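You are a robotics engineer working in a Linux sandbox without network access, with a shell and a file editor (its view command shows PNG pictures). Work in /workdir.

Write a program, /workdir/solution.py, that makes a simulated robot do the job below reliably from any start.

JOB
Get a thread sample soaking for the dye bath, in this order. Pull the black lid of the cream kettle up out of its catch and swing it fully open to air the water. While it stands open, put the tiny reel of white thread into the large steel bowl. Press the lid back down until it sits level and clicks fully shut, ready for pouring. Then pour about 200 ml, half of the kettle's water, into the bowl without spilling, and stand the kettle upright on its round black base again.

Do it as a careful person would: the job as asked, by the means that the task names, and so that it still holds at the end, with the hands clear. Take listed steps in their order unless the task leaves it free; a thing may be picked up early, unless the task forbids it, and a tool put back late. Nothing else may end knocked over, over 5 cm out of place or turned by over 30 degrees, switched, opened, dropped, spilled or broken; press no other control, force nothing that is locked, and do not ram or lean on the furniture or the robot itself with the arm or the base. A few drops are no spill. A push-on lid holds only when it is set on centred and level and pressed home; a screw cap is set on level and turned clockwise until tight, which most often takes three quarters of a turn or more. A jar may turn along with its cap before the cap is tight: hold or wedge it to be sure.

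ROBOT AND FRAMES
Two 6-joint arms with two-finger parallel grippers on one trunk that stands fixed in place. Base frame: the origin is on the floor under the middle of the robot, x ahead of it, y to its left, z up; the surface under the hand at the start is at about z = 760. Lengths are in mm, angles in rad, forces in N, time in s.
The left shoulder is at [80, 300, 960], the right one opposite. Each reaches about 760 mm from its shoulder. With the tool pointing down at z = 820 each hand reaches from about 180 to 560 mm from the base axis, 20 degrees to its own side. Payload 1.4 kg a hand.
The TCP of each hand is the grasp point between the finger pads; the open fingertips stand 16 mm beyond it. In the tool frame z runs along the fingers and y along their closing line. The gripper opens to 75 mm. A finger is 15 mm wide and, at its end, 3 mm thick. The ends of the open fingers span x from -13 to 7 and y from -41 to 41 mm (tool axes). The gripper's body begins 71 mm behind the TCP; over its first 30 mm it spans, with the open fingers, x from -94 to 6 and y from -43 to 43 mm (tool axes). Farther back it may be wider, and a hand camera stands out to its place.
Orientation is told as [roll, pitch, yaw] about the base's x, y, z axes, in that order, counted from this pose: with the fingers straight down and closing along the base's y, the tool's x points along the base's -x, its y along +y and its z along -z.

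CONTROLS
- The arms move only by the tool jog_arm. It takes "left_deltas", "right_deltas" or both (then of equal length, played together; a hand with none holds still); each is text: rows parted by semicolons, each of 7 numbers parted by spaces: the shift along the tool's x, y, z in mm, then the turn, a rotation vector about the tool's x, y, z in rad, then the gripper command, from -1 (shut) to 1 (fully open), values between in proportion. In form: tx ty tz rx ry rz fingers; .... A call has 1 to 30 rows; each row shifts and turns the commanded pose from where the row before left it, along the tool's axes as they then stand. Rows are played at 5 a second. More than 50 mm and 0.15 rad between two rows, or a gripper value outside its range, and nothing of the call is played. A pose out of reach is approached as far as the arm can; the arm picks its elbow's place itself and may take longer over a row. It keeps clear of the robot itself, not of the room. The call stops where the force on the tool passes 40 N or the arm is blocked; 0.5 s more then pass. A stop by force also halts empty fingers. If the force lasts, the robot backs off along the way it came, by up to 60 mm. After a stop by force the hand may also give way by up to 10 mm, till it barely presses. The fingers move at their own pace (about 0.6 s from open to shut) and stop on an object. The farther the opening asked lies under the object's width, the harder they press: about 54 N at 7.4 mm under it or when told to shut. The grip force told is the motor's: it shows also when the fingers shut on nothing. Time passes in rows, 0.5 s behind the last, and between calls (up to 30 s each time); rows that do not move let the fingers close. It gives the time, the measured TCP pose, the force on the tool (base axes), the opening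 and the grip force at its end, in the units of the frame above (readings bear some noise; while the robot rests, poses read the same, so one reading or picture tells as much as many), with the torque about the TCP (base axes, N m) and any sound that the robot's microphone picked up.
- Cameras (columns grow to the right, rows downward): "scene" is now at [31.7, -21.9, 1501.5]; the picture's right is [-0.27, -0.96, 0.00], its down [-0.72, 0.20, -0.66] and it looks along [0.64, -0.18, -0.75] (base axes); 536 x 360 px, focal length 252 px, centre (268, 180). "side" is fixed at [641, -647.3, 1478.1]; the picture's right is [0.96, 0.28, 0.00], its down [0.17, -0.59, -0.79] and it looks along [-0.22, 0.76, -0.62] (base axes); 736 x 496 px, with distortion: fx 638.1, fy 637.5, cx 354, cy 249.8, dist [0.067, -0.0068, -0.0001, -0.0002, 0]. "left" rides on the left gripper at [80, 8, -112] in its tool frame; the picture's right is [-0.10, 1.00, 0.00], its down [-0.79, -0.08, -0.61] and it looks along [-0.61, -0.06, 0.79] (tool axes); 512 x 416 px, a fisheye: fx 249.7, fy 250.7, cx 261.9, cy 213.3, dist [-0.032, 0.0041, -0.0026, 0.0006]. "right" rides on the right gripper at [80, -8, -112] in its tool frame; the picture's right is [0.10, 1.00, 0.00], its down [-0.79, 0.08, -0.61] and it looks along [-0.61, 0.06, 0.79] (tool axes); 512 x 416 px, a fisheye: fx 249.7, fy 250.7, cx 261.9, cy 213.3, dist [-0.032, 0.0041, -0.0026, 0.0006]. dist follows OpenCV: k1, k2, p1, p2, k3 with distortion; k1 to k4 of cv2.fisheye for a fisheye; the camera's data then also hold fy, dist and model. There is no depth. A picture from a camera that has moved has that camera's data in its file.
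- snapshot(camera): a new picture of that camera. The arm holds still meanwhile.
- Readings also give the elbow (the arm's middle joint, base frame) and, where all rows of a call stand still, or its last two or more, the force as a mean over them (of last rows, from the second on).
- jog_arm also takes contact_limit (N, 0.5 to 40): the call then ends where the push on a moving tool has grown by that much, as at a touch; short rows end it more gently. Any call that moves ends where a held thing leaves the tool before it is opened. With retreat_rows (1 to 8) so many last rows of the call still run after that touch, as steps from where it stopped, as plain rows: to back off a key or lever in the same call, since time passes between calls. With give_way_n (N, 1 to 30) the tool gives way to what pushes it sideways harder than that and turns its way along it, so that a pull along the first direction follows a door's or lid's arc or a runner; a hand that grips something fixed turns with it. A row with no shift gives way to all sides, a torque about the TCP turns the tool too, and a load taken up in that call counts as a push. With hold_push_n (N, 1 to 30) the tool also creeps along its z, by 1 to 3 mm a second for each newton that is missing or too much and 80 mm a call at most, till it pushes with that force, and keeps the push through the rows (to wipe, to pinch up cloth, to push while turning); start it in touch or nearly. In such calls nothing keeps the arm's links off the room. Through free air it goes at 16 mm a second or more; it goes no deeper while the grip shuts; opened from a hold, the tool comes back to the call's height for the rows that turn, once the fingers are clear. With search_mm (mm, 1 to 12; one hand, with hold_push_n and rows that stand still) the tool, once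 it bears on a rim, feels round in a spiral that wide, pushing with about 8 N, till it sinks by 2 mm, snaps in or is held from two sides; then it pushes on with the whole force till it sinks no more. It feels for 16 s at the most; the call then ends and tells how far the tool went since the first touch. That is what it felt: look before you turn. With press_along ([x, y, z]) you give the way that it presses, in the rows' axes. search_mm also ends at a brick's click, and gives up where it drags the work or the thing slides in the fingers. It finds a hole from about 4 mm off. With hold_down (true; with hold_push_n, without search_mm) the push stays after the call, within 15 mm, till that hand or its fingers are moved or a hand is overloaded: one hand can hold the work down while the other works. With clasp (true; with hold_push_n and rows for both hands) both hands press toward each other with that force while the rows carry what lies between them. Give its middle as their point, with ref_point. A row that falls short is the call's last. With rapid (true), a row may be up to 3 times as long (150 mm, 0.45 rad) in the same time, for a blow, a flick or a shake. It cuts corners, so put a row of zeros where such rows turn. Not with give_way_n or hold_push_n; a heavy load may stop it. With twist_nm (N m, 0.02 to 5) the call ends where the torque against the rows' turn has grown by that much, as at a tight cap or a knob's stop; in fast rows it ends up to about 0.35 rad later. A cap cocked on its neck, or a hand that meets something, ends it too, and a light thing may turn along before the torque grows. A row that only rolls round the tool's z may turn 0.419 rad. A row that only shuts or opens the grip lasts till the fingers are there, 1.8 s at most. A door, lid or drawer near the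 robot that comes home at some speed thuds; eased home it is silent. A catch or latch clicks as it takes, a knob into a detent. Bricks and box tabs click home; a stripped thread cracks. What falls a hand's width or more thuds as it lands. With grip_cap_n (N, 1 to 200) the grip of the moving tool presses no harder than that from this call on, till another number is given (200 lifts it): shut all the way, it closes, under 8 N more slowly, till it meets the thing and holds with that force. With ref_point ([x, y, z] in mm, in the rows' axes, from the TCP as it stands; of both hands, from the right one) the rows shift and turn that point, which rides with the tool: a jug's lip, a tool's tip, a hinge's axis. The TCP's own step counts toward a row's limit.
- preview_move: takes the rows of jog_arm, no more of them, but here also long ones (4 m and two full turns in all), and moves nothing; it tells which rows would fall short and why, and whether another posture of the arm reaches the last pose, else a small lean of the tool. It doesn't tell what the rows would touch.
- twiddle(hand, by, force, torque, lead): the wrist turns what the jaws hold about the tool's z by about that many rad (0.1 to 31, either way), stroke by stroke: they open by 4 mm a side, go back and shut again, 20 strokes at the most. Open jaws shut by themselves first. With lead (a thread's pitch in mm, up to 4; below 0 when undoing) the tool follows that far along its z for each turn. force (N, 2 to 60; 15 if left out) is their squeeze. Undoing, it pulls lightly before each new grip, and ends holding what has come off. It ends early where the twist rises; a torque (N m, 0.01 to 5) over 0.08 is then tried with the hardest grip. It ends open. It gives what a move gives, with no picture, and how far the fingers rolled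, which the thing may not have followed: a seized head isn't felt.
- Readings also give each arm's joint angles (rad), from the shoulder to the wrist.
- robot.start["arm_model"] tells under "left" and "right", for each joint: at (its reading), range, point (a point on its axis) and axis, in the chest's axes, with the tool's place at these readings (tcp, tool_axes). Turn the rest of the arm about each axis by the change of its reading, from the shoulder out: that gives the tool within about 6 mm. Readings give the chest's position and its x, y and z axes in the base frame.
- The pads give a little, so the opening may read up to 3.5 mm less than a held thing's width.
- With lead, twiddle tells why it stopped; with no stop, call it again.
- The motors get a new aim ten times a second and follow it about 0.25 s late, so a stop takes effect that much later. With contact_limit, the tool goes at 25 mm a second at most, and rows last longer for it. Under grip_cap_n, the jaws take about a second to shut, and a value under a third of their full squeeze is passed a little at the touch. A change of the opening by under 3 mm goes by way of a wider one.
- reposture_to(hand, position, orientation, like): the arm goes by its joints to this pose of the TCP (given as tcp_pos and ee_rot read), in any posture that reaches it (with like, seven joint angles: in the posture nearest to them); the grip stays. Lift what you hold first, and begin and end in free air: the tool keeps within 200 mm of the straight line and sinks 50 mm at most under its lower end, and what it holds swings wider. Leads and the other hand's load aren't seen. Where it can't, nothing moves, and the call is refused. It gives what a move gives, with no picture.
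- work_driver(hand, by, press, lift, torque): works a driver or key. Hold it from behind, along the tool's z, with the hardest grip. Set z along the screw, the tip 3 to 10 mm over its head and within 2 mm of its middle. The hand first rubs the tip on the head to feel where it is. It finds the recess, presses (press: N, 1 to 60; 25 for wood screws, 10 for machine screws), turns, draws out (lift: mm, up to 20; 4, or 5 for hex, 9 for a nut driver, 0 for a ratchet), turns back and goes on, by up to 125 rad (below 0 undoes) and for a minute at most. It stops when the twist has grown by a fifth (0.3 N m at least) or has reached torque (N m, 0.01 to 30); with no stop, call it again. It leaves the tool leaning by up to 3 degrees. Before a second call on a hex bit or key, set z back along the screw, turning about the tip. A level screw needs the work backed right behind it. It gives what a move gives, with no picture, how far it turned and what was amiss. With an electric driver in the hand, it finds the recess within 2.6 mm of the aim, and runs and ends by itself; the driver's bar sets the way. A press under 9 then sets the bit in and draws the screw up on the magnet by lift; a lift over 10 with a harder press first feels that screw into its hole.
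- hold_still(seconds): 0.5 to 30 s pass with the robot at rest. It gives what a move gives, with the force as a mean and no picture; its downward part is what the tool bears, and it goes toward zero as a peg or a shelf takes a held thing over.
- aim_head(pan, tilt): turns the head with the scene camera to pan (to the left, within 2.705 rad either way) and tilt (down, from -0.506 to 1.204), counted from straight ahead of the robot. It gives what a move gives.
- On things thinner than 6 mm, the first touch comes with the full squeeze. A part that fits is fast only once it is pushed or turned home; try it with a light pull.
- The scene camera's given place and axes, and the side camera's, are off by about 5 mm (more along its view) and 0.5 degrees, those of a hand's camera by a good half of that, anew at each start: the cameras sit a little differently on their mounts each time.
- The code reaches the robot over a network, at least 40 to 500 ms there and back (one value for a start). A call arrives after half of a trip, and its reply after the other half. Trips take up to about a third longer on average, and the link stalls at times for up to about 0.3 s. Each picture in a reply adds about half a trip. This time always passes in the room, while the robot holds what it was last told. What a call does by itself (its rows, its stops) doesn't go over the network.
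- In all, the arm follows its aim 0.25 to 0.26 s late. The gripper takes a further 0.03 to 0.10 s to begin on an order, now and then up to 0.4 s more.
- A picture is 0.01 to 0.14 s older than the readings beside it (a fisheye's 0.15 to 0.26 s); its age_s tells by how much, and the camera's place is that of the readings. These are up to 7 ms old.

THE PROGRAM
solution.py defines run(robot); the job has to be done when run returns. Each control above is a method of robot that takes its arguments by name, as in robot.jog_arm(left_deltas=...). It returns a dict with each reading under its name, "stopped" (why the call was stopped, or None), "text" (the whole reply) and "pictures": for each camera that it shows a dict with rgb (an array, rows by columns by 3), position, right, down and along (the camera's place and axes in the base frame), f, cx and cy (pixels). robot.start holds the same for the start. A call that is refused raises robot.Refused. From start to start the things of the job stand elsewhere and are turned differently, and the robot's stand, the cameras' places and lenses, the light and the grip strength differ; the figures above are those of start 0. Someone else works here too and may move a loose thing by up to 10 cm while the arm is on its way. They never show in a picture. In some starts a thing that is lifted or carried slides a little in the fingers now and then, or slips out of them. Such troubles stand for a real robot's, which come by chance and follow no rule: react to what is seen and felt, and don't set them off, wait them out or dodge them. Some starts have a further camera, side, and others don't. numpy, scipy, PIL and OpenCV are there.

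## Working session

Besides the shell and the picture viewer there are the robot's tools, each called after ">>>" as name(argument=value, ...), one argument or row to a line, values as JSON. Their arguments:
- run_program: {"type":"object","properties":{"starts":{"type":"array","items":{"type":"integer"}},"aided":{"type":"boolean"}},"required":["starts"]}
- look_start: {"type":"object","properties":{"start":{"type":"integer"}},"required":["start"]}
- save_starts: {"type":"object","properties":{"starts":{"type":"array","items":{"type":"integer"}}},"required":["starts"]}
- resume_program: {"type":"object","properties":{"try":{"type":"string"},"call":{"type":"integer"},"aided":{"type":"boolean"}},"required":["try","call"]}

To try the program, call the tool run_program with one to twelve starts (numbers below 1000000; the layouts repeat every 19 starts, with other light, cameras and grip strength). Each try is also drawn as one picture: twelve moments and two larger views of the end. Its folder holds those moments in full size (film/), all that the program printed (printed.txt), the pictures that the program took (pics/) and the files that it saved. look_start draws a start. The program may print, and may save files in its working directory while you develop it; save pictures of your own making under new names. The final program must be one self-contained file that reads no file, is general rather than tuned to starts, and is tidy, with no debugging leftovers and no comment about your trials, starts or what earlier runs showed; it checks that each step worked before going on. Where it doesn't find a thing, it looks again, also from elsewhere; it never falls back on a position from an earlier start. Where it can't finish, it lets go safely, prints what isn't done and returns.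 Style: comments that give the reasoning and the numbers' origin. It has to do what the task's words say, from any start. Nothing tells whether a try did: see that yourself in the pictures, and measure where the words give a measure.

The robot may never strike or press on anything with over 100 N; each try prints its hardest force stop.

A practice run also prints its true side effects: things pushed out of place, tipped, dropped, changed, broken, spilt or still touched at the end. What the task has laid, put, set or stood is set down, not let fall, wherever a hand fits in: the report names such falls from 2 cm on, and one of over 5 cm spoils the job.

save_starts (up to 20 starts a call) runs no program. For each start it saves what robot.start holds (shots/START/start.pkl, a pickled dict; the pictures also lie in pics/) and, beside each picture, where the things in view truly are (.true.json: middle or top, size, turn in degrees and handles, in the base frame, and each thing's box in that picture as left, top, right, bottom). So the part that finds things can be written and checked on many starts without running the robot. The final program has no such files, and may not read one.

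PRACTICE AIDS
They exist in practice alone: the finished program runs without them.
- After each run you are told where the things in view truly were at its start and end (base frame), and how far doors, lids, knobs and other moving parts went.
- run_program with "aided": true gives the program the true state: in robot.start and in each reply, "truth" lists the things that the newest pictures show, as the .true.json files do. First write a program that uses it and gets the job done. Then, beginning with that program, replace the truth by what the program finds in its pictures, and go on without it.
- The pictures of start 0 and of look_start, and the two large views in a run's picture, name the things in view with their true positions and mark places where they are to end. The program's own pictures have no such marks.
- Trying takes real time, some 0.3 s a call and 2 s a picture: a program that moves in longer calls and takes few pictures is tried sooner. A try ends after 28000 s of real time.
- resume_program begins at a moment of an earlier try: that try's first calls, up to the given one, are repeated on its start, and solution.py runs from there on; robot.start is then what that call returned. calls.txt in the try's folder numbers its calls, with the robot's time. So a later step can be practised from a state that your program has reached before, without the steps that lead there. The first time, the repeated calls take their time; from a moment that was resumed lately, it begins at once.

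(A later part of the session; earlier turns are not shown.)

```bash
cd /workdir/dev; cat p4.py
```

```text
# ------------------------------------------------------------------ where a hand can go

CAMERA = [[(x, y, z) for x, z in ((71, -119), (102, -123), (89, -105), (85, -136)) for y in (-4, 21)],
          [(x, y, z) for x in (-10, 80) for y in (0, 12) for z in (-116, -128)]]        # the left one and its stalk
HAND = np.vstack([fill(np.array(solid, float)) for solid in hand_solids(56) + CAMERA])


def clearance(tool, bowl, kettle):
    """The gap (below 0: the overlap) between the left hand, outside the bowl, and the bowl, the kettle,
    its own shoulder or the table."""
    points = tool(HAND)
    r, z = np.hypot(*(points - bowl.p)[:, :2].T), points[:, 2] - TABLE
    wall = np.interp(z, WALL[:, 1], WALL[:, 0]) + np.where(z > RIM_Z - 15, 8, 3)
    beyond = np.array([r - wall, z - RIM_Z])
    to_bowl = np.hypot(*np.maximum(beyond, 0)) + np.minimum(beyond.max(0), 0)
    x, y, _ = kettle.inv()(points).T
    to_kettle = np.hypot(x, y) - np.interp(x, (0, 60), (120, 90))       # the switch stands out, behind
    to_shoulder = np.hypot(*(points - (60, 300, 0))[:, :2].T) - 50
    return min(to_bowl.min(), to_kettle.min(), to_shoulder.min(), z[HAND[:, 2] < -30].min())


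def heading(arm, point):
    """The way in which an arm stretches out to a point."""
    way = point - (60, 300 if arm.side == 'left' else -300, 0)
    return np.arctan2(way[1], way[0])


def overhead(start, end):
    """The way from one pose to another, high enough to pass over the bowl's rim."""
    return [pose.shifted(UP * max(0, 970 - pose.p[2])) for pose in (start, end)] + [end]


def at_knob(kettle, lid, back):
    """The knob is gripped from the robot's side, about along the hinge, so that the wrist need only roll;
    the slight slant keeps its bend in range once it has rolled. The fingers' middle lies 2.5 mm off the TCP."""
    return kettle @ lid_pose(lid) @ Pose(KNOB, pointing(deg(25 + back / 20), deg(-97))) @ Pose((2.5, 0, -back))


def pouring(tilt, home, spot, yaw):
    """The kettle on its way from over `home` to where its lip is over `spot`. It is there at 50
    degrees, well before water runs, and so high that its flank passes 25 mm over the bowl's rim."""
    part = min(tilt / deg(50), 1)
    height = np.interp(tilt, deg([0, 20, 30, 45, 60, 75, 90]), [146, 140, 128, 94, 60, 36, 25])
    lip = np.r_[(home(LIP) + part * (spot - home(LIP)))[:2], TABLE + RIM_Z + height]
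    R = turn(UP * (home.yaw() + part * yaw)) @ turn((0, tilt, 0))
    return Pose(lip - R @ LIP, R)


def tilt_of(kettle):
    return np.arctan2(-kettle.R[2, 0], kettle.R[2, 2])


def low_edge(R):
    """The lowest point of the foot of a kettle that leans like this, in the kettle's frame."""
    return -kettle_radius(20) * unit(R[2] * (1, 1, 0))


def on_edge(R):
    """A leaning kettle, with the low edge of its foot where that would be if it stood upright."""
    return Pose((Pose(R=R).upright().R - R) @ low_edge(R), R)


# ------------------------------------------------------------------ the job

FULL, HALF = 12.6, 10.6                     # the kettle's weight with 400 and 200 ml, from the arm's sag
BALANCE = np.array([-16.0, 0.0, 65.0])      # the middle of that weight, likewise
GRASP = Pose(HANDLE, pointing(deg(15), deg(-90)))       # any flatter, and the camera would meet the table

# Tilted, 400 ml come to the lip at about 76 degrees. At 82.5 half is gone (it stands 18 mm high in the
# bowl), and each further degree gives 24 ml. The watching camera reads such tilts 0.6 degrees too high.
FIRST_DROP, HALF_POURED = deg(76), deg(83.1)


class Job:
    def __init__(self, robot):
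        self.robot = robot
        readings = dict(robot.start)
        self.left, self.right = Arm(robot, 'left', readings), Arm(robot, 'right', readings)
        self.kettle = self.bowl = None              # where they stand
        self.lid = 0.0                              # how far it is open
        self.sides = deg([35, 0, -35])              # from where to look for the reel, in turn
        self.reel_hold = self.reel_taken = None     # the held reel in the tool frame; where the hand took it
        self.post = self.level = None               # the watching hand's pose; the correction of its camera
        self.home = None                            # the kettle's pose on its base
        self.hold = self.free_lead = None           # the kettle in the tool frame; the arm's lead without it
        self.tilted = None                          # the kettle's pose for each tilt
        self.steepest = 0.0
        self.aloft = self.slipped = self.poured = False

    def hop(self, arm, tool, opening=None):
        arm.fly(*overhead(arm.goal, tool), opening=opening)

    def park(self, arm):
        """Out to the side, where the arm hides nothing from the head."""
        aside = Pose((340, 450 if arm.side == 'left' else -450, 1030), pointing(deg(80), 0))
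        if np.linalg.norm(arm.goal.p - aside.p) > 1:
            self.hop(arm, aside)

    def views(self):
        """Pictures of the table: from the head, turned three ways, and then from the left hand."""
        for pan, tilt in ((0.05, 0.9), (-0.3, 0.75), (0.35, 0.75)):
            self.robot.aim_head(pan=pan, tilt=tilt)
            yield View(self.robot.snapshot(camera='scene')['pictures']['scene'])
        self.left.fly(Pose((320, 150, 1080), pointing(deg(65), deg(-20))))
        view = self.left.look()
        self.park(self.left)
        yield view

    def survey(self):
        """Find the kettle and the bowl afresh, since they may have been moved; gives the picture."""
        for view in self.views():
            (kettle, one), (bowl, other) = locate_kettle(view), best(candidates(view, bowl_shape, TABLE))
            note('survey', one, other, kettle, bowl)
            if min(one, other) > SURE_ANYWHERE:
                if kettle.lean() > deg(15):
                    raise Failed('the kettle does not stand upright')
                self.kettle = standing(*kettle(MIDDLE)[:2], SEAT, kettle.yaw())
                self.bowl = standing(*bowl(UP * RIM_Z)[:2], TABLE)
                return view
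        raise Failed('the kettle or the bowl is not to be seen')

    def look_from(self, arm, tool, shape, thing, first=False, width=9, enough=SURE):
        """Look at a thing from near by. The hand lies up to 2 cm and 6 degrees from its readings, rarely
        twice that, so the thing is placed anew in the readings' own terms, each time from nearer."""
        arm.fly(tool)
        arm.settle(4, 2)
        view = arm.look()
        for shift, swing in ((11, 4), (20, 7)) if first else ((5, 2),):
            found, score = fit(view, shape, thing, doubt(thing, view.pivot, shift, deg(swing), 5, 0.1), width)
            if score > enough:
                return found, view
        raise Failed('the thing is not where it was')

    # ---- the lid

    def see_lid(self, kettle):
        """Measure how far the lid stands open, from half way along its swing, where both of its ends
        are in view; gives the kettle as it is seen from there."""
        self.right.opening = 50
        kettle, view = self.look_from(self.right, at_knob(kettle, LID_OPEN / 2, 140), kettle_body, kettle, True)
        self.lid, score = locate_lid(view, kettle)
        note('lid', np.degrees(self.lid), score)
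        if score < 0.35:
            raise Failed('the lid is not to be seen')
        return kettle

    def take_knob(self, kettle):
        arm = self.right
        for back in (120, 55, 20):
            tool = at_knob(kettle, self.lid, back)
            kettle, _ = self.look_from(arm, tool, kettle_shape(self.lid), kettle, back > 100)
        arm.move(at_knob(kettle, self.lid, 4), step=12)      # any deeper, and the fingertips would meet the lid
        arm.settle()
        arm.grip(17, 26)                            # the knob is 22 mm wide
        return kettle

    def swing_lid(self, kettle, end):
        hold = (kettle @ lid_pose(self.lid)).inv() @ self.right.goal
        self.right.move(*[kettle @ lid_pose(angle) @ hold for angle in np.linspace(self.lid, end, 25)[1:]])
        self.lid = np.clip(end, 0, LID_OPEN)

    def leave_knob(self, kettle):
        self.right.move(opening=50)
        self.right.move(self.right.goal.back(100), step=15)
        self.see_lid(kettle)

    def open_lid(self):
        self.survey()
        kettle = self.see_lid(self.kettle)
        if self.lid < LID_OPEN - deg(6):
            kettle = self.take_knob(kettle)
            self.swing_lid(kettle, LID_OPEN + deg(4))       # the wrist trails by some 3 degrees
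            self.leave_knob(kettle)
        if self.lid < LID_OPEN - deg(6):
            raise Failed('the lid is not fully open')

    def shut_lid(self):
        self.survey()
        arm, kettle = self.right, self.take_knob(self.see_lid(self.kettle))
        if self.lid < deg(15):                      # a lid that is down already is lifted, to hear it catch
            self.swing_lid(kettle, deg(25))
        arm.heard = ''
        self.swing_lid(kettle, deg(-1))
        for _ in range(12):                         # the arm is soft: each step presses about 1 N harder
            arm.move(arm.goal.shifted(-5 * UP))
            if 'click' in arm.heard:
                break
        note('click', 'click' in arm.heard, _)
        arm.move(arm.pose())
        self.leave_knob(kettle)
        if 'click' not in arm.heard or self.lid > deg(4):
            raise Failed('the lid has not clicked shut')

    # ---- the reel

    def find_reel(self):
        """A white spot is the reel if it is still there, and has the reel's shape, when the left camera
        looks from near by: glare and things on the floor shift with the eye. Seen steeply the glare is
        as white as the reel, so the camera looks at a slant, and each time from another side."""
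        arm = self.left
        for view in self.views():
            self.sides = np.roll(self.sides, -1)
            for place in white_spots(view, self.bowl, self.kettle, (340, 200), 310):
                posts = [(Pose(place, pointing(deg(55), way)).back(back), way) for back in (170, 230, 290)
                         for way in heading(arm, place) + np.r_[self.sides, deg([-65, 65])]]
                posts = [(post, way) for post, way in posts
                         if post.p[0] < 430 and clearance(post, self.bowl, self.kettle) > 20 and arm.reaches(post)]
                for post, way in posts[:1]:
                    self.hop(arm, post, 75)
                    near = arm.look()
                    spots = white_spots(near, self.bowl, self.kettle, place, 55)
                    reel, score = best(locate_reel(near, spot) for spot in spots)
                    note('reel?', place, score, reel)
                    if score > SURE_ANYWHERE:
                        return reel, way
            self.park(arm)
        raise Failed('the reel is not to be seen')

    def reel_grasp(self, reel, ahead):
        """A way down to the reel, near the way `ahead`, that keeps the hand off the bowl and the kettle.
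        Close by the bowl only a flat hand fits under the rim. A lying reel is gripped across or along its
        hole, and so high that the fingertips clear the table."""
        arm, axis = self.left, reel.R[:, 2]
        upright = abs(axis[2]) > 0.7
        first = 0 if upright else np.arctan2(axis[1], axis[0]) - ahead
        swings = (first + deg(np.arange(0, 360, 15 if upright else 90)) + np.pi) % (2 * np.pi) - np.pi
        choices = []
        for pitch in (80, 65, 50, 42, 35):
            for swing in swings:
                tool = Pose(reel.p + UP * (10 if upright else 5), pointing(deg(pitch), ahead + swing))
                gap = min(clearance(tool.back(back), self.bowl, self.kettle) for back in (0, 40, 80, 130))
                awkward = abs(pitch - 65) / 10 + 3 * abs(swing) + 8 * abs(tool.R[:, 1] @ axis)
                choices.append((min(gap, 25) - awkward, tool))      # 25 mm cover the error of the readings
        for _, tool in sorted(choices, key=lambda choice: -choice[0]):
            way = overhead(arm.goal, tool.back(140)) + [tool.back(55), tool]
            if arm.reaches(tool) and arm.reaches(tool.back(140)) and not arm.meets_body(*way):
                return tool
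        raise Failed('the reel is out of reach')

    def take_reel(self, reel, ahead):
        arm, tool = self.left, self.reel_grasp(reel, ahead)
        offset = tool.p - reel.p
        self.hop(arm, tool.back(140), 50 + 22 * abs(tool.R[:, 1] @ reel.R[:, 2]))
        for back in (140, 55):
            before, post = reel, Pose(reel.p + offset, tool.R).back(back)
            reel, _ = self.look_from(arm, post, reel_shape, reel, width=5)
        if np.linalg.norm(reel.p - before.p) > 18:      # a nearer look corrects the last one by 10 mm at most
            raise Failed('the reel is being moved')
        arm.move(Pose(reel.p + offset, tool.R), step=12)
        arm.settle()
        arm.grip(20, 46)                            # 25 mm over the thread, 43 mm long
        self.reel_hold, self.reel_taken = arm.goal.inv() @ reel, arm.goal
        room = min(clearance(arm.goal.shifted(UP * mm), self.bowl, self.kettle) for mm in (30, 60, 90, 120))
        arm.move(arm.goal.shifted(UP * 80) if room > 25 else arm.goal.back(80), step=10)    # the bowl's rim overhangs

    def into_bowl(self, bowl):
        """The tool's pose that sets the held reel on the bowl's floor, and the way up from there. The
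        gripper only fits that deep when it is rolled so that its body and its camera lie across the
        arm, and the reel goes a little beyond and beside the floor's middle. At the very end of the arm's
        reach the hand comes in flat, and the rim stops it a finger's width short of the floor."""
        arm, hold = self.left, self.reel_hold
        ahead = bowl @ standing(0, 0, 0, heading(arm, bowl.p) - bowl.yaw())
        tips = [(x, y, 16) for x in (-13, 7) for y in (-16, 16)]
        lowest = np.vstack([hold(arc(REEL_R, -REEL_HALF)), hold(arc(REEL_R, REEL_HALF)), tips]) - hold.p
        over = ahead.R @ (-40, 0, 130)
        for pitch in range(72, 43, -2):
            R = pointing(deg(pitch), 0) @ turn(UP * deg(100))
            beyond, above = np.interp(pitch, (50, 60, 72), (50, 40, 28)), np.interp(pitch, (46, 56), (14, 1))
            spot = np.r_[beyond, 27, FLOOR_Z + above - (lowest @ R[2]).min()]
            down = ahead @ Pose(spot - R @ hold.p, R)
            if all(arm.reaches(down.shifted(over * part), 0.45 if pitch > 56 else 0.2) for part in (0, 1.4)):
                note('place pitch', pitch)
                return down, over
        raise Failed('the bowl is out of reach')

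    def over_bowl(self, opening):
        """Bring the left hand over the bowl; gives the bowl as it is seen from there, and the picture."""
        down, over = self.into_bowl(self.bowl)
        self.hop(self.left, down.shifted(over * 1.4), opening)
        return self.look_from(self.left, self.left.goal, bowl_shape, self.bowl, True, enough=0.5)
< truncated lines 283-294 >
...ning') + 18)
        arm.move(down.shifted(over), step=15)

    def reel_in_bowl(self):
        """The left hand sees all of the bowl's floor, but may see it in glare; the head sees its far part."""
        if floor_taken(*self.over_bowl(50)):
            return True
        self.park(self.left)
        view = self.survey()
        return floor_taken(best(candidates(view, bowl_shape, TABLE))[0], view)

    def put_reel(self):
        self.survey()
        if not self.left.holds():
            if self.reel_hold and self.reel_in_bowl():      # it has left the fingers: where to?
                return
            self.take_reel(*self.find_reel())
        self.lower_reel()
        if not self.reel_in_bowl():
            raise Failed('the reel is not to be seen in the bowl')

    # ---- the pour

    def post_watcher(self):
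        """Stand the left hand's camera where it sees the kettle from the side all the way. Its pictures
        are levelled once, while the kettle is still on its base: by the known heights of kettle and bowl."""
        if self.level is None:
            place = np.r_[self.bowl.p[:2] + (-240, 10), 1025]
            way = 0.55 * self.kettle.p + 0.45 * self.bowl.p - place
            self.post = Pose(place, pointing(deg(19), np.arctan2(way[1], way[0]) + deg(5)))
        self.left.opening = 75
        kettle, view = self.look_from(self.left, self.post, kettle_shape(0), self.kettle, True)
        bowl = (self.level.inv() if self.level else kettle @ self.kettle.inv()) @ self.bowl
        bowl, score = fit(view, bowl_shape, bowl, doubt(bowl, kettle(MIDDLE), 3, deg(1.5), 6), 9)
        if score < SURE:
            raise Failed('the bowl is not where it was')
        if self.level is None:
            rim, span = bowl(UP * RIM_Z), bowl(UP * RIM_Z) - kettle(MIDDLE)
            up = unit(kettle.R[:, 2] + bowl.R[:, 2])
            up = unit(up + span * (TABLE + RIM_Z - SEAT - MIDDLE[2] - up @ span) / (span @ span))
            level = Pose(self.bowl(UP * RIM_Z), turn(np.cross(up, UP))) @ Pose(-rim)
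            if max((level @ thing).lean() for thing in (kettle, bowl)) > deg(2):
                raise Failed('the kettle and the bowl do not stand level')
            self.level, self.home = level, (level @ kettle).upright(MIDDLE)
        self.kettle, self.bowl = self.level @ kettle, standing(*(self.level @ bowl)(UP * RIM_Z)[:2], TABLE)
        note('levelled', score, self.kettle, (self.level @ bowl))

    def watch(self, sure=True):
        """Where the held kettle truly is, and with that how it now hangs in the hand. It creeps by up to
        12 mm and 4 degrees between two looks; more is a slip, which is looked at again once it is over.
        On the way back (not `sure`) neither that nor a bad picture must stop it."""
        arm = self.right
        for _ in range(3):
            if not arm.holds():
                raise Failed('the kettle has slipped out of the fingers')
            view, guess = self.left.look(self.level), arm.pose() @ self.hold
            kettle, score = locate_held(view, guess, arm.pose())
            note('watch', score, kettle, np.degrees(tilt_of(kettle)), arm)
            if score < SURE:
                kettle = guess
            self.hold = arm.pose().inv() @ kettle
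            self.steepest = max(self.steepest, tilt_of(kettle))
            jump = np.linalg.norm(kettle(MIDDLE) - guess(MIDDLE)) > 20 or angle_between(kettle, guess) > deg(8)
            self.slipped |= jump or angle_between(kettle @ GRASP, arm.pose()) > deg(15)
            note('hold', self.hold.inv().p, np.degrees(angle_between(kettle @ GRASP, arm.pose())), self.slipped)
            if score > SURE and not jump:
                break
            arm.wait(1)
            arm.goal = arm.pose()                   # a load that has shifted teaches nothing about the lead
        if sure and (self.slipped or score < SURE):
            raise Failed('the kettle has slid in the fingers' if self.slipped else 'the kettle is not to be seen')
        return kettle, view

    def hanging(self, aside=deg(50)):
        """How a kettle that has slipped is to come down. It may hang like a pendulum, which no turn of the
        wrist will right. So the hand keeps its level, and turns only to bring the spout within `aside` of
        its way. The lean is towards the bowl, so the kettle is drawn back till its flank clears the rim."""
        if not self.slipped:
            return Pose()
        twist = Pose(R=GRASP.R @ self.hold.R)
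        leaning = on_edge(turn(UP * np.clip(-twist.yaw() - aside, 0, deg(55))) @ twist.R)
        for away in range(0, 91, 10):               # its low edge must still meet the base
            pose = leaning.shifted((-away, 0, 0))
            x, y, z = (self.home @ pose).inv()(self.bowl(arc(RIM, RIM_Z))).T
            if np.maximum(np.hypot(x, y) - kettle_radius(z), z - LIP[2]).min() > 15:
                break
        return pose

    def carry(self, kettle, sure=True):
        arm, self.aloft = self.right, True
        arm.weight = np.interp(self.steepest, (FIRST_DROP, HALF_POURED), (FULL, HALF))
        arm.balance = self.hold(BALANCE)
        arm.learn(0.7)
        try:
            arm.travel(kettle @ self.hanging() @ self.hold.inv())
        except (FellShort, self.robot.Refused):
            if sure:                                # on the way back the next pose may still be reached
                raise
            note('skipped')
            arm.goal = arm.pose()
        return self.watch(sure)

    def follow(self, view, shape, thing):
        """A thing on the table in the watcher's picture: about where it was, or else moved, or None."""
        for slide, enough in ((4, 0.5), (50, 0.6)):
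            found, score = fit(view, shape, thing, doubt(thing, view.pivot, 1, 0.003, slide), 7)
            if score > enough:
                return Pose(np.r_[found.p[:2], thing.p[2]], thing.R)
        note('not followed', score)
        return None

    def take_kettle(self):
        """Grip the upright of the handle from the side, one finger inside it: so the pads bear the
        kettle's leverage flat on, and the pour is a roll of the wrist."""
        arm, kettle = self.right, self.kettle
        arm.opening = 55
        for back in (120, 45):
            kettle, _ = self.look_from(arm, kettle @ GRASP.back(back), kettle_shape(0), kettle, back > 100)
        arm.move(kettle @ GRASP.back(-10), step=10)
        arm.settle()
        arm.grip(17, 26)                            # the handle is 22 mm thick
        self.hold, self.free_lead, self.slipped = arm.goal.inv() @ self.kettle, arm.lead.copy(), False
        arm.move()
        self.watch()

    def lift_kettle(self):
        start = (self.right.pose() @ self.hold).upright(MIDDLE)
        for height in (0, 30, 60):
            kettle, _ = self.carry(start.shifted(UP * height))
        if kettle.p[2] < start.p[2] + 30:
            raise Failed('the kettle has not come off its base')

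    def plan_pour(self, bowl):
        """The way to tilt: the lip 60 mm inside the rim, drawn round towards the robot as far as needed.
        For a bowl at the very end of the arm's reach 45 mm must do, with a straighter elbow."""
        arm = self.right
        choices = itertools.product(((60, 0.45), (45, 0.25)), deg([15, 35, 55, 70]), deg([0, 10, -10, 20]))
        for (inside, bend), around, yaw in choices:
            spot = standing(*bowl.p, self.home.yaw() + yaw - around)((inside - RIM, 0, 0))
            way = (pouring(deg(tilt), self.home, spot, yaw) @ self.hold.inv() for tilt in (85, 68, 50))
            if all(arm.reaches(tool, bend) and arm.reaches(arm.braced(tool), bend) for tool in way):
                note('plan', bend, np.degrees(around), np.degrees(yaw))
                return lambda tilt: pouring(tilt, self.home, spot, yaw)
        raise Failed('the bowl is out of reach of the kettle')

    def pour(self):
        """How much runs out depends on the tilt alone, so the tilt is crept up to, by the camera."""
        self.tilted = self.plan_pour(self.bowl)
        creep = np.arange(FIRST_DROP - deg(1.5), HALF_POURED, deg(1.5))     # small steps make a thin stream
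        for tilt in np.r_[deg([12, 25, 38, 50, 60, 68, 72]), creep, [HALF_POURED] * 8]:
            kettle, view = self.carry(self.tilted(tilt))
            bowl = self.follow(view, bowl_shape, self.bowl)
            if bowl is None:
                raise Failed('the bowl is gone')
            if np.linalg.norm(bowl.p - self.bowl.p) > 10:
                note('MOVED', self.bowl, bowl)
                self.bowl, self.tilted = bowl, self.plan_pour(bowl)
                self.carry(self.tilted(tilt))
            if self.steepest > HALF_POURED - deg(0.3):
                self.right.wait(8)                  # till the stream has thinned out to drops
                self.poured = True
                self.watch(False)
                return
        raise Failed('the kettle does not tilt far enough')

    def seated(self, kettle):
        """In the dish of its base the kettle has 5 mm of play; on the dish's rim it leans by 4 degrees."""
        off = kettle.minus(self.home)
        note('off', off[:3], np.degrees(off[3:]))
        return np.linalg.norm(off[:2]) < 7 and abs(off[2]) < 3.5 and np.linalg.norm(off[3:5]) < deg(2.2)

    def roll_upright(self):
        """Right a slipped kettle about its low edge, which bears half of it, and towards the end slide it
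        into the dish. Gives the hand's pose that turns it far enough to get at the handle again."""
        arm, leaning = self.right, self.hanging()
        upright = leaning.upright().R
        lean, away = leaning.minus(Pose(R=upright))[3:], leaning.p - on_edge(leaning.R).p
        note('roll', np.degrees(lean), away, np.degrees(leaning.yaw()))
        arm.weight, arm.balance = arm.weight / 2, np.zeros(3)
        for leans, stays in ((0.75, 1), (0.5, 1), (0.25, 0.7), (0.1, 0.3), (0, 0)):
            kettle = self.home @ on_edge(turn(leans * lean) @ upright).shifted(stays * away)
            arm.travel(Pose((kettle @ self.hold.inv()).p, arm.goal.R))
            DEV(self)
        self.hold = arm.goal.inv() @ kettle
        return self.home @ self.hanging(deg(25)) @ self.hold.inv()

    def lower_kettle(self):
        """Into the middle of the base, which shows from under the lifted kettle; then hand the weight over."""
        arm = self.right
        self.carry(self.home.shifted(UP * 60), False)
        if not self.slipped:                        # else each further move lets it sag more
            _, view = self.carry(self.home.shifted(UP * 90), False)
            base = self.follow(view, base_shape, self.home.shifted(UP * (TABLE - SEAT)))
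            self.home = base.shifted(UP * (SEAT - TABLE)) if base else self.home
        for height in (50, 30, 18, 18, 9, 1, -3):
            kettle, _ = self.carry(self.home.shifted(UP * height), False)
            if kettle(low_edge(kettle.R))[2] < SEAT + 1:
                break
        arm.lead = self.free_lead.copy()
        rest = self.roll_upright() if self.slipped else arm.pose()
        arm.weight = 0.0
        arm.travel(rest)

    def stand_kettle(self):
        """Right the kettle the way it came, and set it down until it sits. If it has slipped it need only
        stand: it is then let go and taken anew."""
        for tilt in deg([76, 66, 54, 40, 25, 12]):
            if self.tilted and tilt < tilt_of(self.right.pose() @ GRASP.inv()) - deg(2):
                self.carry(self.tilted(tilt), False)
        for _ in range(3):
            self.lower_kettle()
            kettle, _ = self.watch(False)
            self.aloft = kettle.lean() > deg(12) or kettle.p[2] > SEAT + 18
            if self.seated(kettle) or self.slipped and not self.aloft:
                break
        if self.aloft:
            raise Failed('the kettle does not come to stand')

    def pour_water(self):
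        self.survey()
        self.post_watcher()
        if not (self.poured and self.seated(self.kettle)):
            self.take_kettle()
            self.lift_kettle()
            if not self.poured:
                self.pour()
            self.stand_kettle()
            self.withdraw(self.right)
            view = self.left.look(self.level)
            kettle, score = fit(view, kettle_shape(0), self.home, doubt(self.home, self.home.p, 4, deg(2), 4, 0.1), 9)
            if score < SURE or not self.seated(kettle):
                raise Failed('the kettle does not sit on its base')

    # ---- all of it

    def withdraw(self, arm):
        """Let go, unless it is the reel, draw back along the fingers and park."""
        if arm.opening == 0 and not (arm is self.left and arm.holds()):
            arm.move(arm.pose(), opening=50)
        if arm.goal.p[2] < 1020 or arm.goal.p[0] > 420:
            arm.move(arm.goal.back(next((mm for mm in (110, 60) if arm.reaches(arm.goal.back(mm))), 0)), step=15)
        self.park(arm)

    def clear_hands(self):
        """After a step, done or not: the kettle down and both hands out of the way."""
        if self.aloft and self.right.holds():
            self.stand_kettle()
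        self.aloft, self.right.weight = False, 0.0
        self.withdraw(self.right)
        self.withdraw(self.left)

    def give_back_reel(self):
        """A reel that cannot be put into the bowl is set down where it was taken."""
        if self.left.holds():
            self.hop(self.left, self.reel_taken.back(80), 0)
            self.left.move(self.reel_taken, step=10)
            self.left.move(opening=self.left.read('opening') + 18)

    def works(self, name, step):
        try:
            step()
        except (Failed, self.robot.Refused) as trouble:
            print(f'{name}: {trouble}')
            note('TROUBLE', name, trouble)
            return False
        return True

    def attempt(self, name, step):
        """A step is begun afresh, with a new look at everything, until it has worked."""
        for _ in range(6):
            done = self.works(name, step)
            if not any(self.works('clear the hands', self.clear_hands) for _ in range(3)):
                return False
            if done:
                return True
        return False

    def begin(self):
        """The hands start low over the table, in front of the things: back and up first."""
        for arm in (self.right, self.left):
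            arm.fly(arm.goal.shifted((-40, 0, 130)))
            self.park(arm)

    def run(self):
        self.works('raise the hands', self.begin)
        steps = [('open the lid', self.open_lid), ('put the reel into the bowl', self.put_reel),
                 ('shut the lid', self.shut_lid), ('pour and stand the kettle back', self.pour_water)]
        while steps and self.attempt(*steps[0]):
            steps.pop(0)
        if steps:
            self.attempt('set the reel down', self.give_back_reel)
        print('not done: ' + ', '.join(name for name, _ in steps) if steps else 'done')
```

```bash
cd /workdir/dev; cat go_lid.py; echo ------; cat go.py; echo ------; cat mk2.sh; echo ------; cat mkfinal.sh; echo -----; grep -n "def locate_lid" -A32 p2.py; grep -n "def kettle_body" -A14 p*.py | head -40; echo ----; cat t48.py
```

```text
def state(job, tag, kettle=None):
    arm = job.right; view = arm.look(); T = SPY[0].truth; k = T['kettle']; l = T['kettle lid']
    line = f"{tag:10s} lid true {l.get('now')} kettle {k['centre']} tilt {k['tilt']} pivot {l['pivot']} err {arm.error()[:3]} {np.degrees(arm.error()[3:])} F {arm.read('wrist_force')} T {np.round(arm.read('wrist_torque'), 2).tolist()}"
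    if kettle is not None:
        found, score = fit(view, kettle_body, kettle, doubt(kettle, view.pivot, 11, deg(4), 5, 0.1), 9)
        angle, s2 = locate_lid(view, found)
        line += f' | seen {np.degrees(angle):.0f} ({score:.2f} {s2:.2f}) lean {np.degrees(tilt_of(found)):.1f}'
    print(line)


def run(robot):
    SPY[0] = robot = Spy(robot)
    try:
        job = Job(robot); job.begin(); job.survey()
        kettle = job.take_knob(job.see_lid(job.kettle)); arm = job.right
        state(job, 'grip', kettle)
        hold = (kettle @ lid_pose(job.lid)).inv() @ arm.goal; a0 = job.lid
        for a in (70, 74, 78, 82, 86):
            arm.move(*[kettle @ lid_pose(x) @ hold for x in np.linspace(a0, deg(a), 21 if a == 70 else 3)[1:]]); a0 = deg(a)
            state(job, f'to {a}', kettle)
        for a in (82, 78, 74, 68):
            arm.move(*[kettle @ lid_pose(x) @ hold for x in np.linspace(a0, deg(a), 3)[1:]]); a0 = deg(a)
            state(job, f'back {a}', kettle)
        arm.move(opening=50); state(job, 'let go')
        arm.move(arm.goal.back(100), step=15); arm.wait(3); state(job, 'away')
    finally:
        dump()
------

def run(robot):
    SPY[0] = robot = Spy(robot)
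    try:
        job = Job(robot)
        job.run()
        if job.poured and WATER:
            job.over_bowl(75); job.park(job.left)
    finally:
        dump()
WATER = False
------
#!/bin/bash
cd /workdir/dev; cat p1.py p2.py p3.py p4.py dv.py "$@" > ../solution.py
------
#!/bin/bash
cd /workdir/dev; cat p0.py p1.py p2.py p3.py p4.py p5.py | grep -v -E '^\s*(note|DEV)\(' > ../solution.py; python3 -m py_compile ../solution.py; rm -rf ../__pycache__
-----
147:def locate_lid(view, kettle):
148-    """The angle by which the lid stands open, and how well it agrees."""
149-    return best((angle, agreement(view, lid_shape(angle), kettle)) for angle in deg(np.arange(0.0, 87.0)))
150-
151-
152-def locate_held(view, guess, hand):
153-    """The kettle in the hand: near `guess`, or else slid down as far as its handle's top corner, where
154-    it twists. The cone alone can agree by 0.6, so a fit that is little better is not trusted yet."""
155-    creep = np.c_[doubt(guess, hand.p, 4, deg(2.5)), doubt(guess, guess(MIDDLE), 2, deg(1))]
156-    fits = [fit(view, kettle_shape(0), guess, creep, 9)]
157-    for slide, twist in itertools.product((30, 55, 0), deg([0, -35, 35])):
158-        if best(fits)[1] < 0.64:
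159-            pose = guess @ Pose(HANDLE, turn(UP * twist)) @ Pose(-HANDLE - UP * slide)
160-            fits.append(fit(view, kettle_shape(0), pose, doubt(pose, hand.p, 8, deg(14)), 9))
161-    return best(fits)
162-
163-
164-def white_spots(view, bowl, kettle, middle, radius):
165-    """Where the reel may be within `radius` of `middle`, likeliest first. On a map of the table, 3 mm a
166-    cell, it is solid white over 9 mm with less white all round; the lamps' glare is streaky and wears away."""
167-    steps = np.arange(-radius - 60, radius + 60, 3.0)
168-    places = np.stack(np.meshgrid(middle[0] + steps, middle[1] + steps, [TABLE + 30]), -1)[:, :, 0]
169-    free = view.free.copy()
170-    for solid in (bowl(np.vstack([arc(RIM, RIM_Z), arc(FLOOR, 0)])), kettle(np.vstack([arc(78, 0), arc(60, 200)]))):
171-        cv2.fillConvexPoly(free, cv2.convexHull(view.project(solid).astype(np.int32)), 0)
172-    uv = view.project(places)
173-    white = sample(view.rgb.min(2), uv)
174-    core = cv2.GaussianBlur(cv2.erode(white, np.ones((3, 3), np.uint8)), (0, 0), 1)
175-    soft = cv2.GaussianBlur(np.where(sample(view.free, uv) > 0.5, white, 160).astype(np.float32), (0, 0), 1.5)
176-    ring = np.sort([np.roll(soft, step, (0, 1)) for step in arc(15, 0, n=12)[:, :2].round().astype(int)], 0)[-3]
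177-    score, spots = (core - 0.75 * ring) * sample(free, uv), []
178-    score[np.linalg.norm(places[..., :2] - middle[:2], axis=-1) > radius] = -np.inf
179-    score[places[..., 0] < 270] = -np.inf                   # nearer than that there is no table
p2.py:70:def kettle_body(eye):
p2.py-71-    """The kettle without its lid. The spout bulges out of the cone's upper rim."""
p2.py-72-    cone = kettle_round(eye)
p2.py-73-    return np.vstack([unhidden(cone[(cone[:, 2] < 190) | (cone[:, 0] < 36)], eye), kettle_marks(eye)])
p2.py-74-
p2.py-75-
p2.py-76-def lid_shape(angle):
p2.py-77-    def shape(eye):
p2.py-78-        lid = lid_pose(angle)
p2.py-79-        near = lid.inv()(eye)
p2.py-80-        plate, knob = silhouette(near, LID_SOLID, 40, 0, 0.5), silhouette(near, KNOB_SOLID, 16, -1)
p2.py-81-        return unhidden(placed(np.vstack([plate, knob]), lid), eye)
p2.py-82-    return shape
p2.py-83-
p2.py-84-
--
p2_pre.py:67:def kettle_body(eye):
p2_pre.py-68-    """The kettle without its lid. The spout bulges out of the cone's upper rim."""
p2_pre.py-69-    cone = kettle_round(eye)
p2_pre.py-70-    return np.vstack([unhidden(cone[(cone[:, 2] < 190) | (cone[:, 0] < 36)], eye), kettle_marks(eye)])
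p2_pre.py-71-
p2_pre.py-72-
p2_pre.py-73-def lid_shape(angle):
p2_pre.py-74-    def shape(eye):
p2_pre.py-75-        lid = lid_pose(angle)
p2_pre.py-76-        near = lid.inv()(eye)
p2_pre.py-77-        plate, knob = silhouette(near, LID_SOLID, 40, 0, 0.5), silhouette(near, KNOB_SOLID, 16, -1)
p2_pre.py-78-        return unhidden(placed(np.vstack([plate, knob]), lid), eye)
p2_pre.py-79-    return shape
p2_pre.py-80-
p2_pre.py-81-
--
p2_v1.py:53:def kettle_body(eye):
p2_v1.py-54-    """The kettle without its lid: cone, black handle and the black frame of the gauge."""
p2_v1.py-55-    cone = kettle_round(eye)
p2_v1.py-56-    parts = [cone[(cone[:, 2] < 190) | (cone[:, 0] < 36)]]          # the spout bulges out of the rim
p2_v1.py-57-    line = handle_line()
p2_v1.py-58-    aside = unit(np.cross(np.gradient(line, axis=0), line - eye))
p2_v1.py-59-    parts += [curve(line + s * 10.8 * aside, s * aside, -1) for s in (-1, 1)]
p2_v1.py-60-    z = np.linspace(43, 140, 8)
----
exec(open('/workdir/dev/show.py').read().split("if __name__")[0])
ims=[]
for d in sorted(glob.glob(f'/workdir/runs/{sys.argv[1]}*')):
    L=pickle.load(open(d+'/log.pkl','rb'))
    E=[e for e in L if e['camera']=='left' and e['fits'] and e['fits'][0]['name']=='bowl_shape' and e['read']['left_tcp_pos'][0]>430]
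    row=[]
    for e in (E[-2],E[-1]):
        f=e['fits'][0]; v=logview(e); v.pose=Pose(*f['view']); B=Pose(*f['pose'])
        # unwrap the bowl's inner wall: rows = height, columns = angle
        zs=np.arange(3,45,0.15); a=np.radians(np.arange(0,360,.6)); r=np.interp(zs,WALL[:,1],WALL[:,0])
        P=np.stack([r[:,None]*np.cos(a),r[:,None]*np.sin(a),zs[:,None]+0*a],-1)
        im=sample(v.rgb,v.project(B(P)))[::-1]; im=np.clip((im-60)*1.3,0,255).astype(np.uint8).copy()
        for z in range(5,45,5):
            y=len(zs)-1-int((z-3)/.15); cv2.line(im,(0,y),(10,y),(255,0,0)); cv2.putText(im,str(z),(12,y+4),0,.35,(255,0,0))
        c=v.project(B(UP*10)).astype(int); crop=cv2.resize(v.rgb[max(c[1]-70,0):c[1]+70,c[0]-70:c[0]+70].astype(np.uint8),(280,280),interpolation=cv2.INTER_CUBIC)
        row.append(np.hstack([crop,im]))
    ims.append(np.hstack([row[0][:,:280],row[1]]))
from PIL import Image
Image.fromarray(np.vstack(ims)).save('/tmp/a.png')
zs=np.arange(3,40,.1); r=np.interp(zs,WALL[:,1],WALL[:,0]); V=np.cumsum(np.pi*r*r*.1)/1000
print([(z,round(float(np.interp(z,zs,V)))) for z in (14,16,17,18,19,20,22,24)])
```

```bash
cd /workdir/dev; cat p3.py; cat p5.py; ls /workdir; ls -d /workdir/*/06* 2>/dev/null | head -50
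```

```text
# ------------------------------------------------------------------ the arms

JOINTS = [0, 1, 3, 4, 5, 6]                             # the readings' third entry is no joint
STIFFNESS = np.array([80.0, 80, 80, 10, 10, 10])       # N m/rad, from the sag under a known load


class Arm:
    """One arm. Its joints are soft, so the command has to lead the wanted pose (`goal`): by the sag
    that a known load gives, and by `lead`, which is learnt from where the readings say it got to."""

    def __init__(self, robot, side, readings):
        self.robot, self.side, self.readings = robot, side, readings
        self.command = self.goal = self.pose()
        self.lead = np.zeros(6)
        self.opening, self.heard = 75.0, ''
        self.weight, self.balance = 0.0, np.zeros(3)    # the load (N) and its middle in the tool frame

    def read(self, name):
        return np.array(self.readings[f'{self.side}_{name}'], float)

    def pose(self):
        R = Rotation.from_euler('xyz', self.read('ee_rot')).as_matrix()
        return Pose(self.read('tcp_pos'), R @ TOOL_DOWN)

    def look(self, correction=Pose()):
        picture = self.robot.snapshot(camera=self.side)['pictures'][self.side]
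        return View(picture, self.pose(), float(self.read('opening')), correction)

    def chain(self, angles):
        """The tool's pose at these joint angles, and how it shifts and turns with each joint."""
        model = self.robot.start['arm_model'][self.side]
        link, axes = Pose(self.readings['chest position']), []
        for j in JOINTS:
            point, axis = np.array(model['point'][j], float), unit(model['axis'][j])
            axes.append((link(point), link.R @ axis))
            link = link @ Pose(point, turn(axis * (angles[j] - model['at'][j]))) @ Pose(-point)
        tool = link @ Pose(model['tcp'], np.array(model['tool_axes']).T)
        return tool, np.array([np.r_[np.cross(axis, tool.p - point), axis] for point, axis in axes]).T

    def posture(self, pose, bend=0.1):
        """Joint angles inside their ranges for a pose (damped least squares), and the miss."""
        low, high = np.array(self.robot.start['arm_model'][self.side]['range'])[JOINTS].T
        low[2] += bend
        angles, scale = self.read('joint angles'), np.repeat([1, 200], 3)
        for _ in range(40):
            tool, J = self.chain(angles)
            error, J = pose.minus(tool) * scale, J * scale[:, None]
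            if np.linalg.norm(error) < 1:
                break
            change = np.linalg.solve(J.T @ J + 25 * np.eye(6), J.T @ error)
            change /= max(1, np.abs(change).max() / 0.3)
            angles[JOINTS] = np.clip(angles[JOINTS] + change, low + 0.08, high - 0.08)
        return angles, np.linalg.norm(error)

    def reaches(self, pose, bend=0.45):
        """With this much bend left in the elbow, which is worth 2 cm of reach for corrections."""
        return self.posture(pose, bend)[1] < 1

    def braced(self, goal):
        """The command that holds the load at `goal`: each joint is bent against its share of it."""
        if not self.weight:
            return goal
        angles, lift = self.posture(goal)[0], self.weight * UP
        tool, J = self.chain(angles)
        angles[JOINTS] += J.T @ np.r_[lift, np.cross(tool.R @ self.balance, lift)] / 1000 / STIFFNESS
        return goal.moved(self.chain(angles)[0].minus(tool))

    def take_in(self, reply):
        """Keep the readings of a reply. After a call that ended early the robot commands the pose that it has."""
        self.readings.update(reply)
        self.heard += reply['text']
        if reply['stopped'] or 'out of reach' in reply['text']:
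            miss = self.error()
            self.command = self.goal = self.pose()
            self.lead = np.zeros(6)
            if reply['stopped']:
                raise Failed(reply['stopped'])
            if np.linalg.norm(miss[:3]) > 10 or np.linalg.norm(miss[3:]) > deg(8):
                raise FellShort('a pose is out of reach')

    def deltas(self, path):
        """The rows that lead from each of these poses to the next, as the argument of a call."""
        rows = [np.r_[(a.inv() @ b).minus(Pose()), self.opening / 37.5 - 1] for a, b in zip(path, path[1:])]
        return {self.side + '_deltas': ';'.join(' '.join(f'{v:.5f}' for v in row) for row in rows)}

    def meets_body(self, *way):
        """Whether the robot would stop the arm on this way, to keep it off its own trunk."""
        return 'body' in self.robot.preview_move(**self.deltas([self.command, *way]))['text']

    def move(self, *way, opening=None, step=30.0, swing=0.1):
        """Go through these poses, `step` mm and `swing` rad a row at most."""
        self.opening = self.opening if opening is None else opening
        path = [self.command]
        for goal in way or [self.goal]:
            start, change = path[-1], goal.moved(self.lead).minus(path[-1])
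            n = int(max(np.linalg.norm(change[:3]) / step, np.linalg.norm(change[3:]) / swing)) + 1
            path += [start.moved(change * (i + 1) / n) for i in range(n)]
            self.goal = goal
        self.command = path[-1]
        for first in range(0, len(path) - 1, 30):
            self.take_in(self.robot.jog_arm(**self.deltas(path[first:first + 31])))

    def travel(self, goal):
        """Go by the joints, in the posture that the arm has. This is the way to carry the kettle: under
        it the hand hangs 10 cm and more below its command, which jog_arm takes for a blocked arm."""
        command = self.braced(goal).moved(self.lead)
        angles, miss = self.posture(command)
        if miss > 15:
            raise FellShort('a pose is out of reach')
        euler = Rotation.from_matrix(command.R @ TOOL_DOWN).as_euler('xyz')
        self.take_in(self.robot.reposture_to(hand=self.side, position=command.p.tolist(),
                                             orientation=euler.tolist(), like=angles.tolist()))
        self.command, self.goal = command, goal

    def fly(self, *way, opening=None):
        """Through free air: straight as far as the joints allow, and by the joints from there."""
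        try:
            self.move(*way, opening=opening, step=35, swing=0.12)
        except FellShort:
            note('short', self)
            self.travel(way[-1])

    def error(self):
        return self.goal.minus(self.pose())

    def learn(self, part):
        """Friction and sag need up to 20 mm and 3 degrees; what is missing beyond that is an obstacle."""
        limit = np.repeat([25, deg(5)], 3)
        self.lead = np.clip(self.lead + part * self.error(), -limit, limit)

    def wait(self, seconds):
        self.take_in(self.robot.hold_still(seconds=seconds))

    def settle(self, mm=1.5, tries=4):
        """In free air: work off what friction and sag leave of the way to the goal."""
        for _ in range(tries):
            error = self.error()
            if np.linalg.norm(error[:3]) < mm and np.linalg.norm(error[3:]) < deg(mm):
                break
            self.learn(0.8)
            self.move()

    def grip(self, thinnest, thickest):
        """Shut the fingers on something of this width; the hand stays where that pulls it."""
        self.move(opening=0)
        self.goal = self.pose()
        if not thinnest <= self.read('opening') <= thickest:
            raise Failed(f"the fingers shut to {self.read('opening'):.0f} mm, which is not the right thing")

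    def holds(self):
        return self.opening == 0 and self.read('opening') > 12


def run(robot):
    Job(robot).run()
dev
pics
runs
shots
solution.py
start0
/workdir/runs/061_start30022
/workdir/runs/061_start30057
/workdir/runs/061_start30077
/workdir/runs/061_start30097
/workdir/runs/061_start30104
/workdir/runs/061_start450413
/workdir/runs/062_start376049
/workdir/runs/062_start543107
/workdir/runs/062_start570663
/workdir/runs/062_start646768
/workdir/runs/062_start668852
/workdir/runs/062_start808703
/workdir/runs/062_start816180
/workdir/runs/062_start861482
/workdir/runs/062_start911570
/workdir/runs/062_start937871
/workdir/runs/062_start962232
/workdir/runs/062_start970864
/workdir/runs/063_start816180
/workdir/runs/064_start816180
/workdir/runs/065_start816180
/workdir/runs/066_start816180
/workdir/runs/067_start816180
/workdir/runs/068_start816180
/workdir/runs/069_start376049
/workdir/runs/069_start570663
/workdir/runs/069_start808703
/workdir/runs/069_start816180
```

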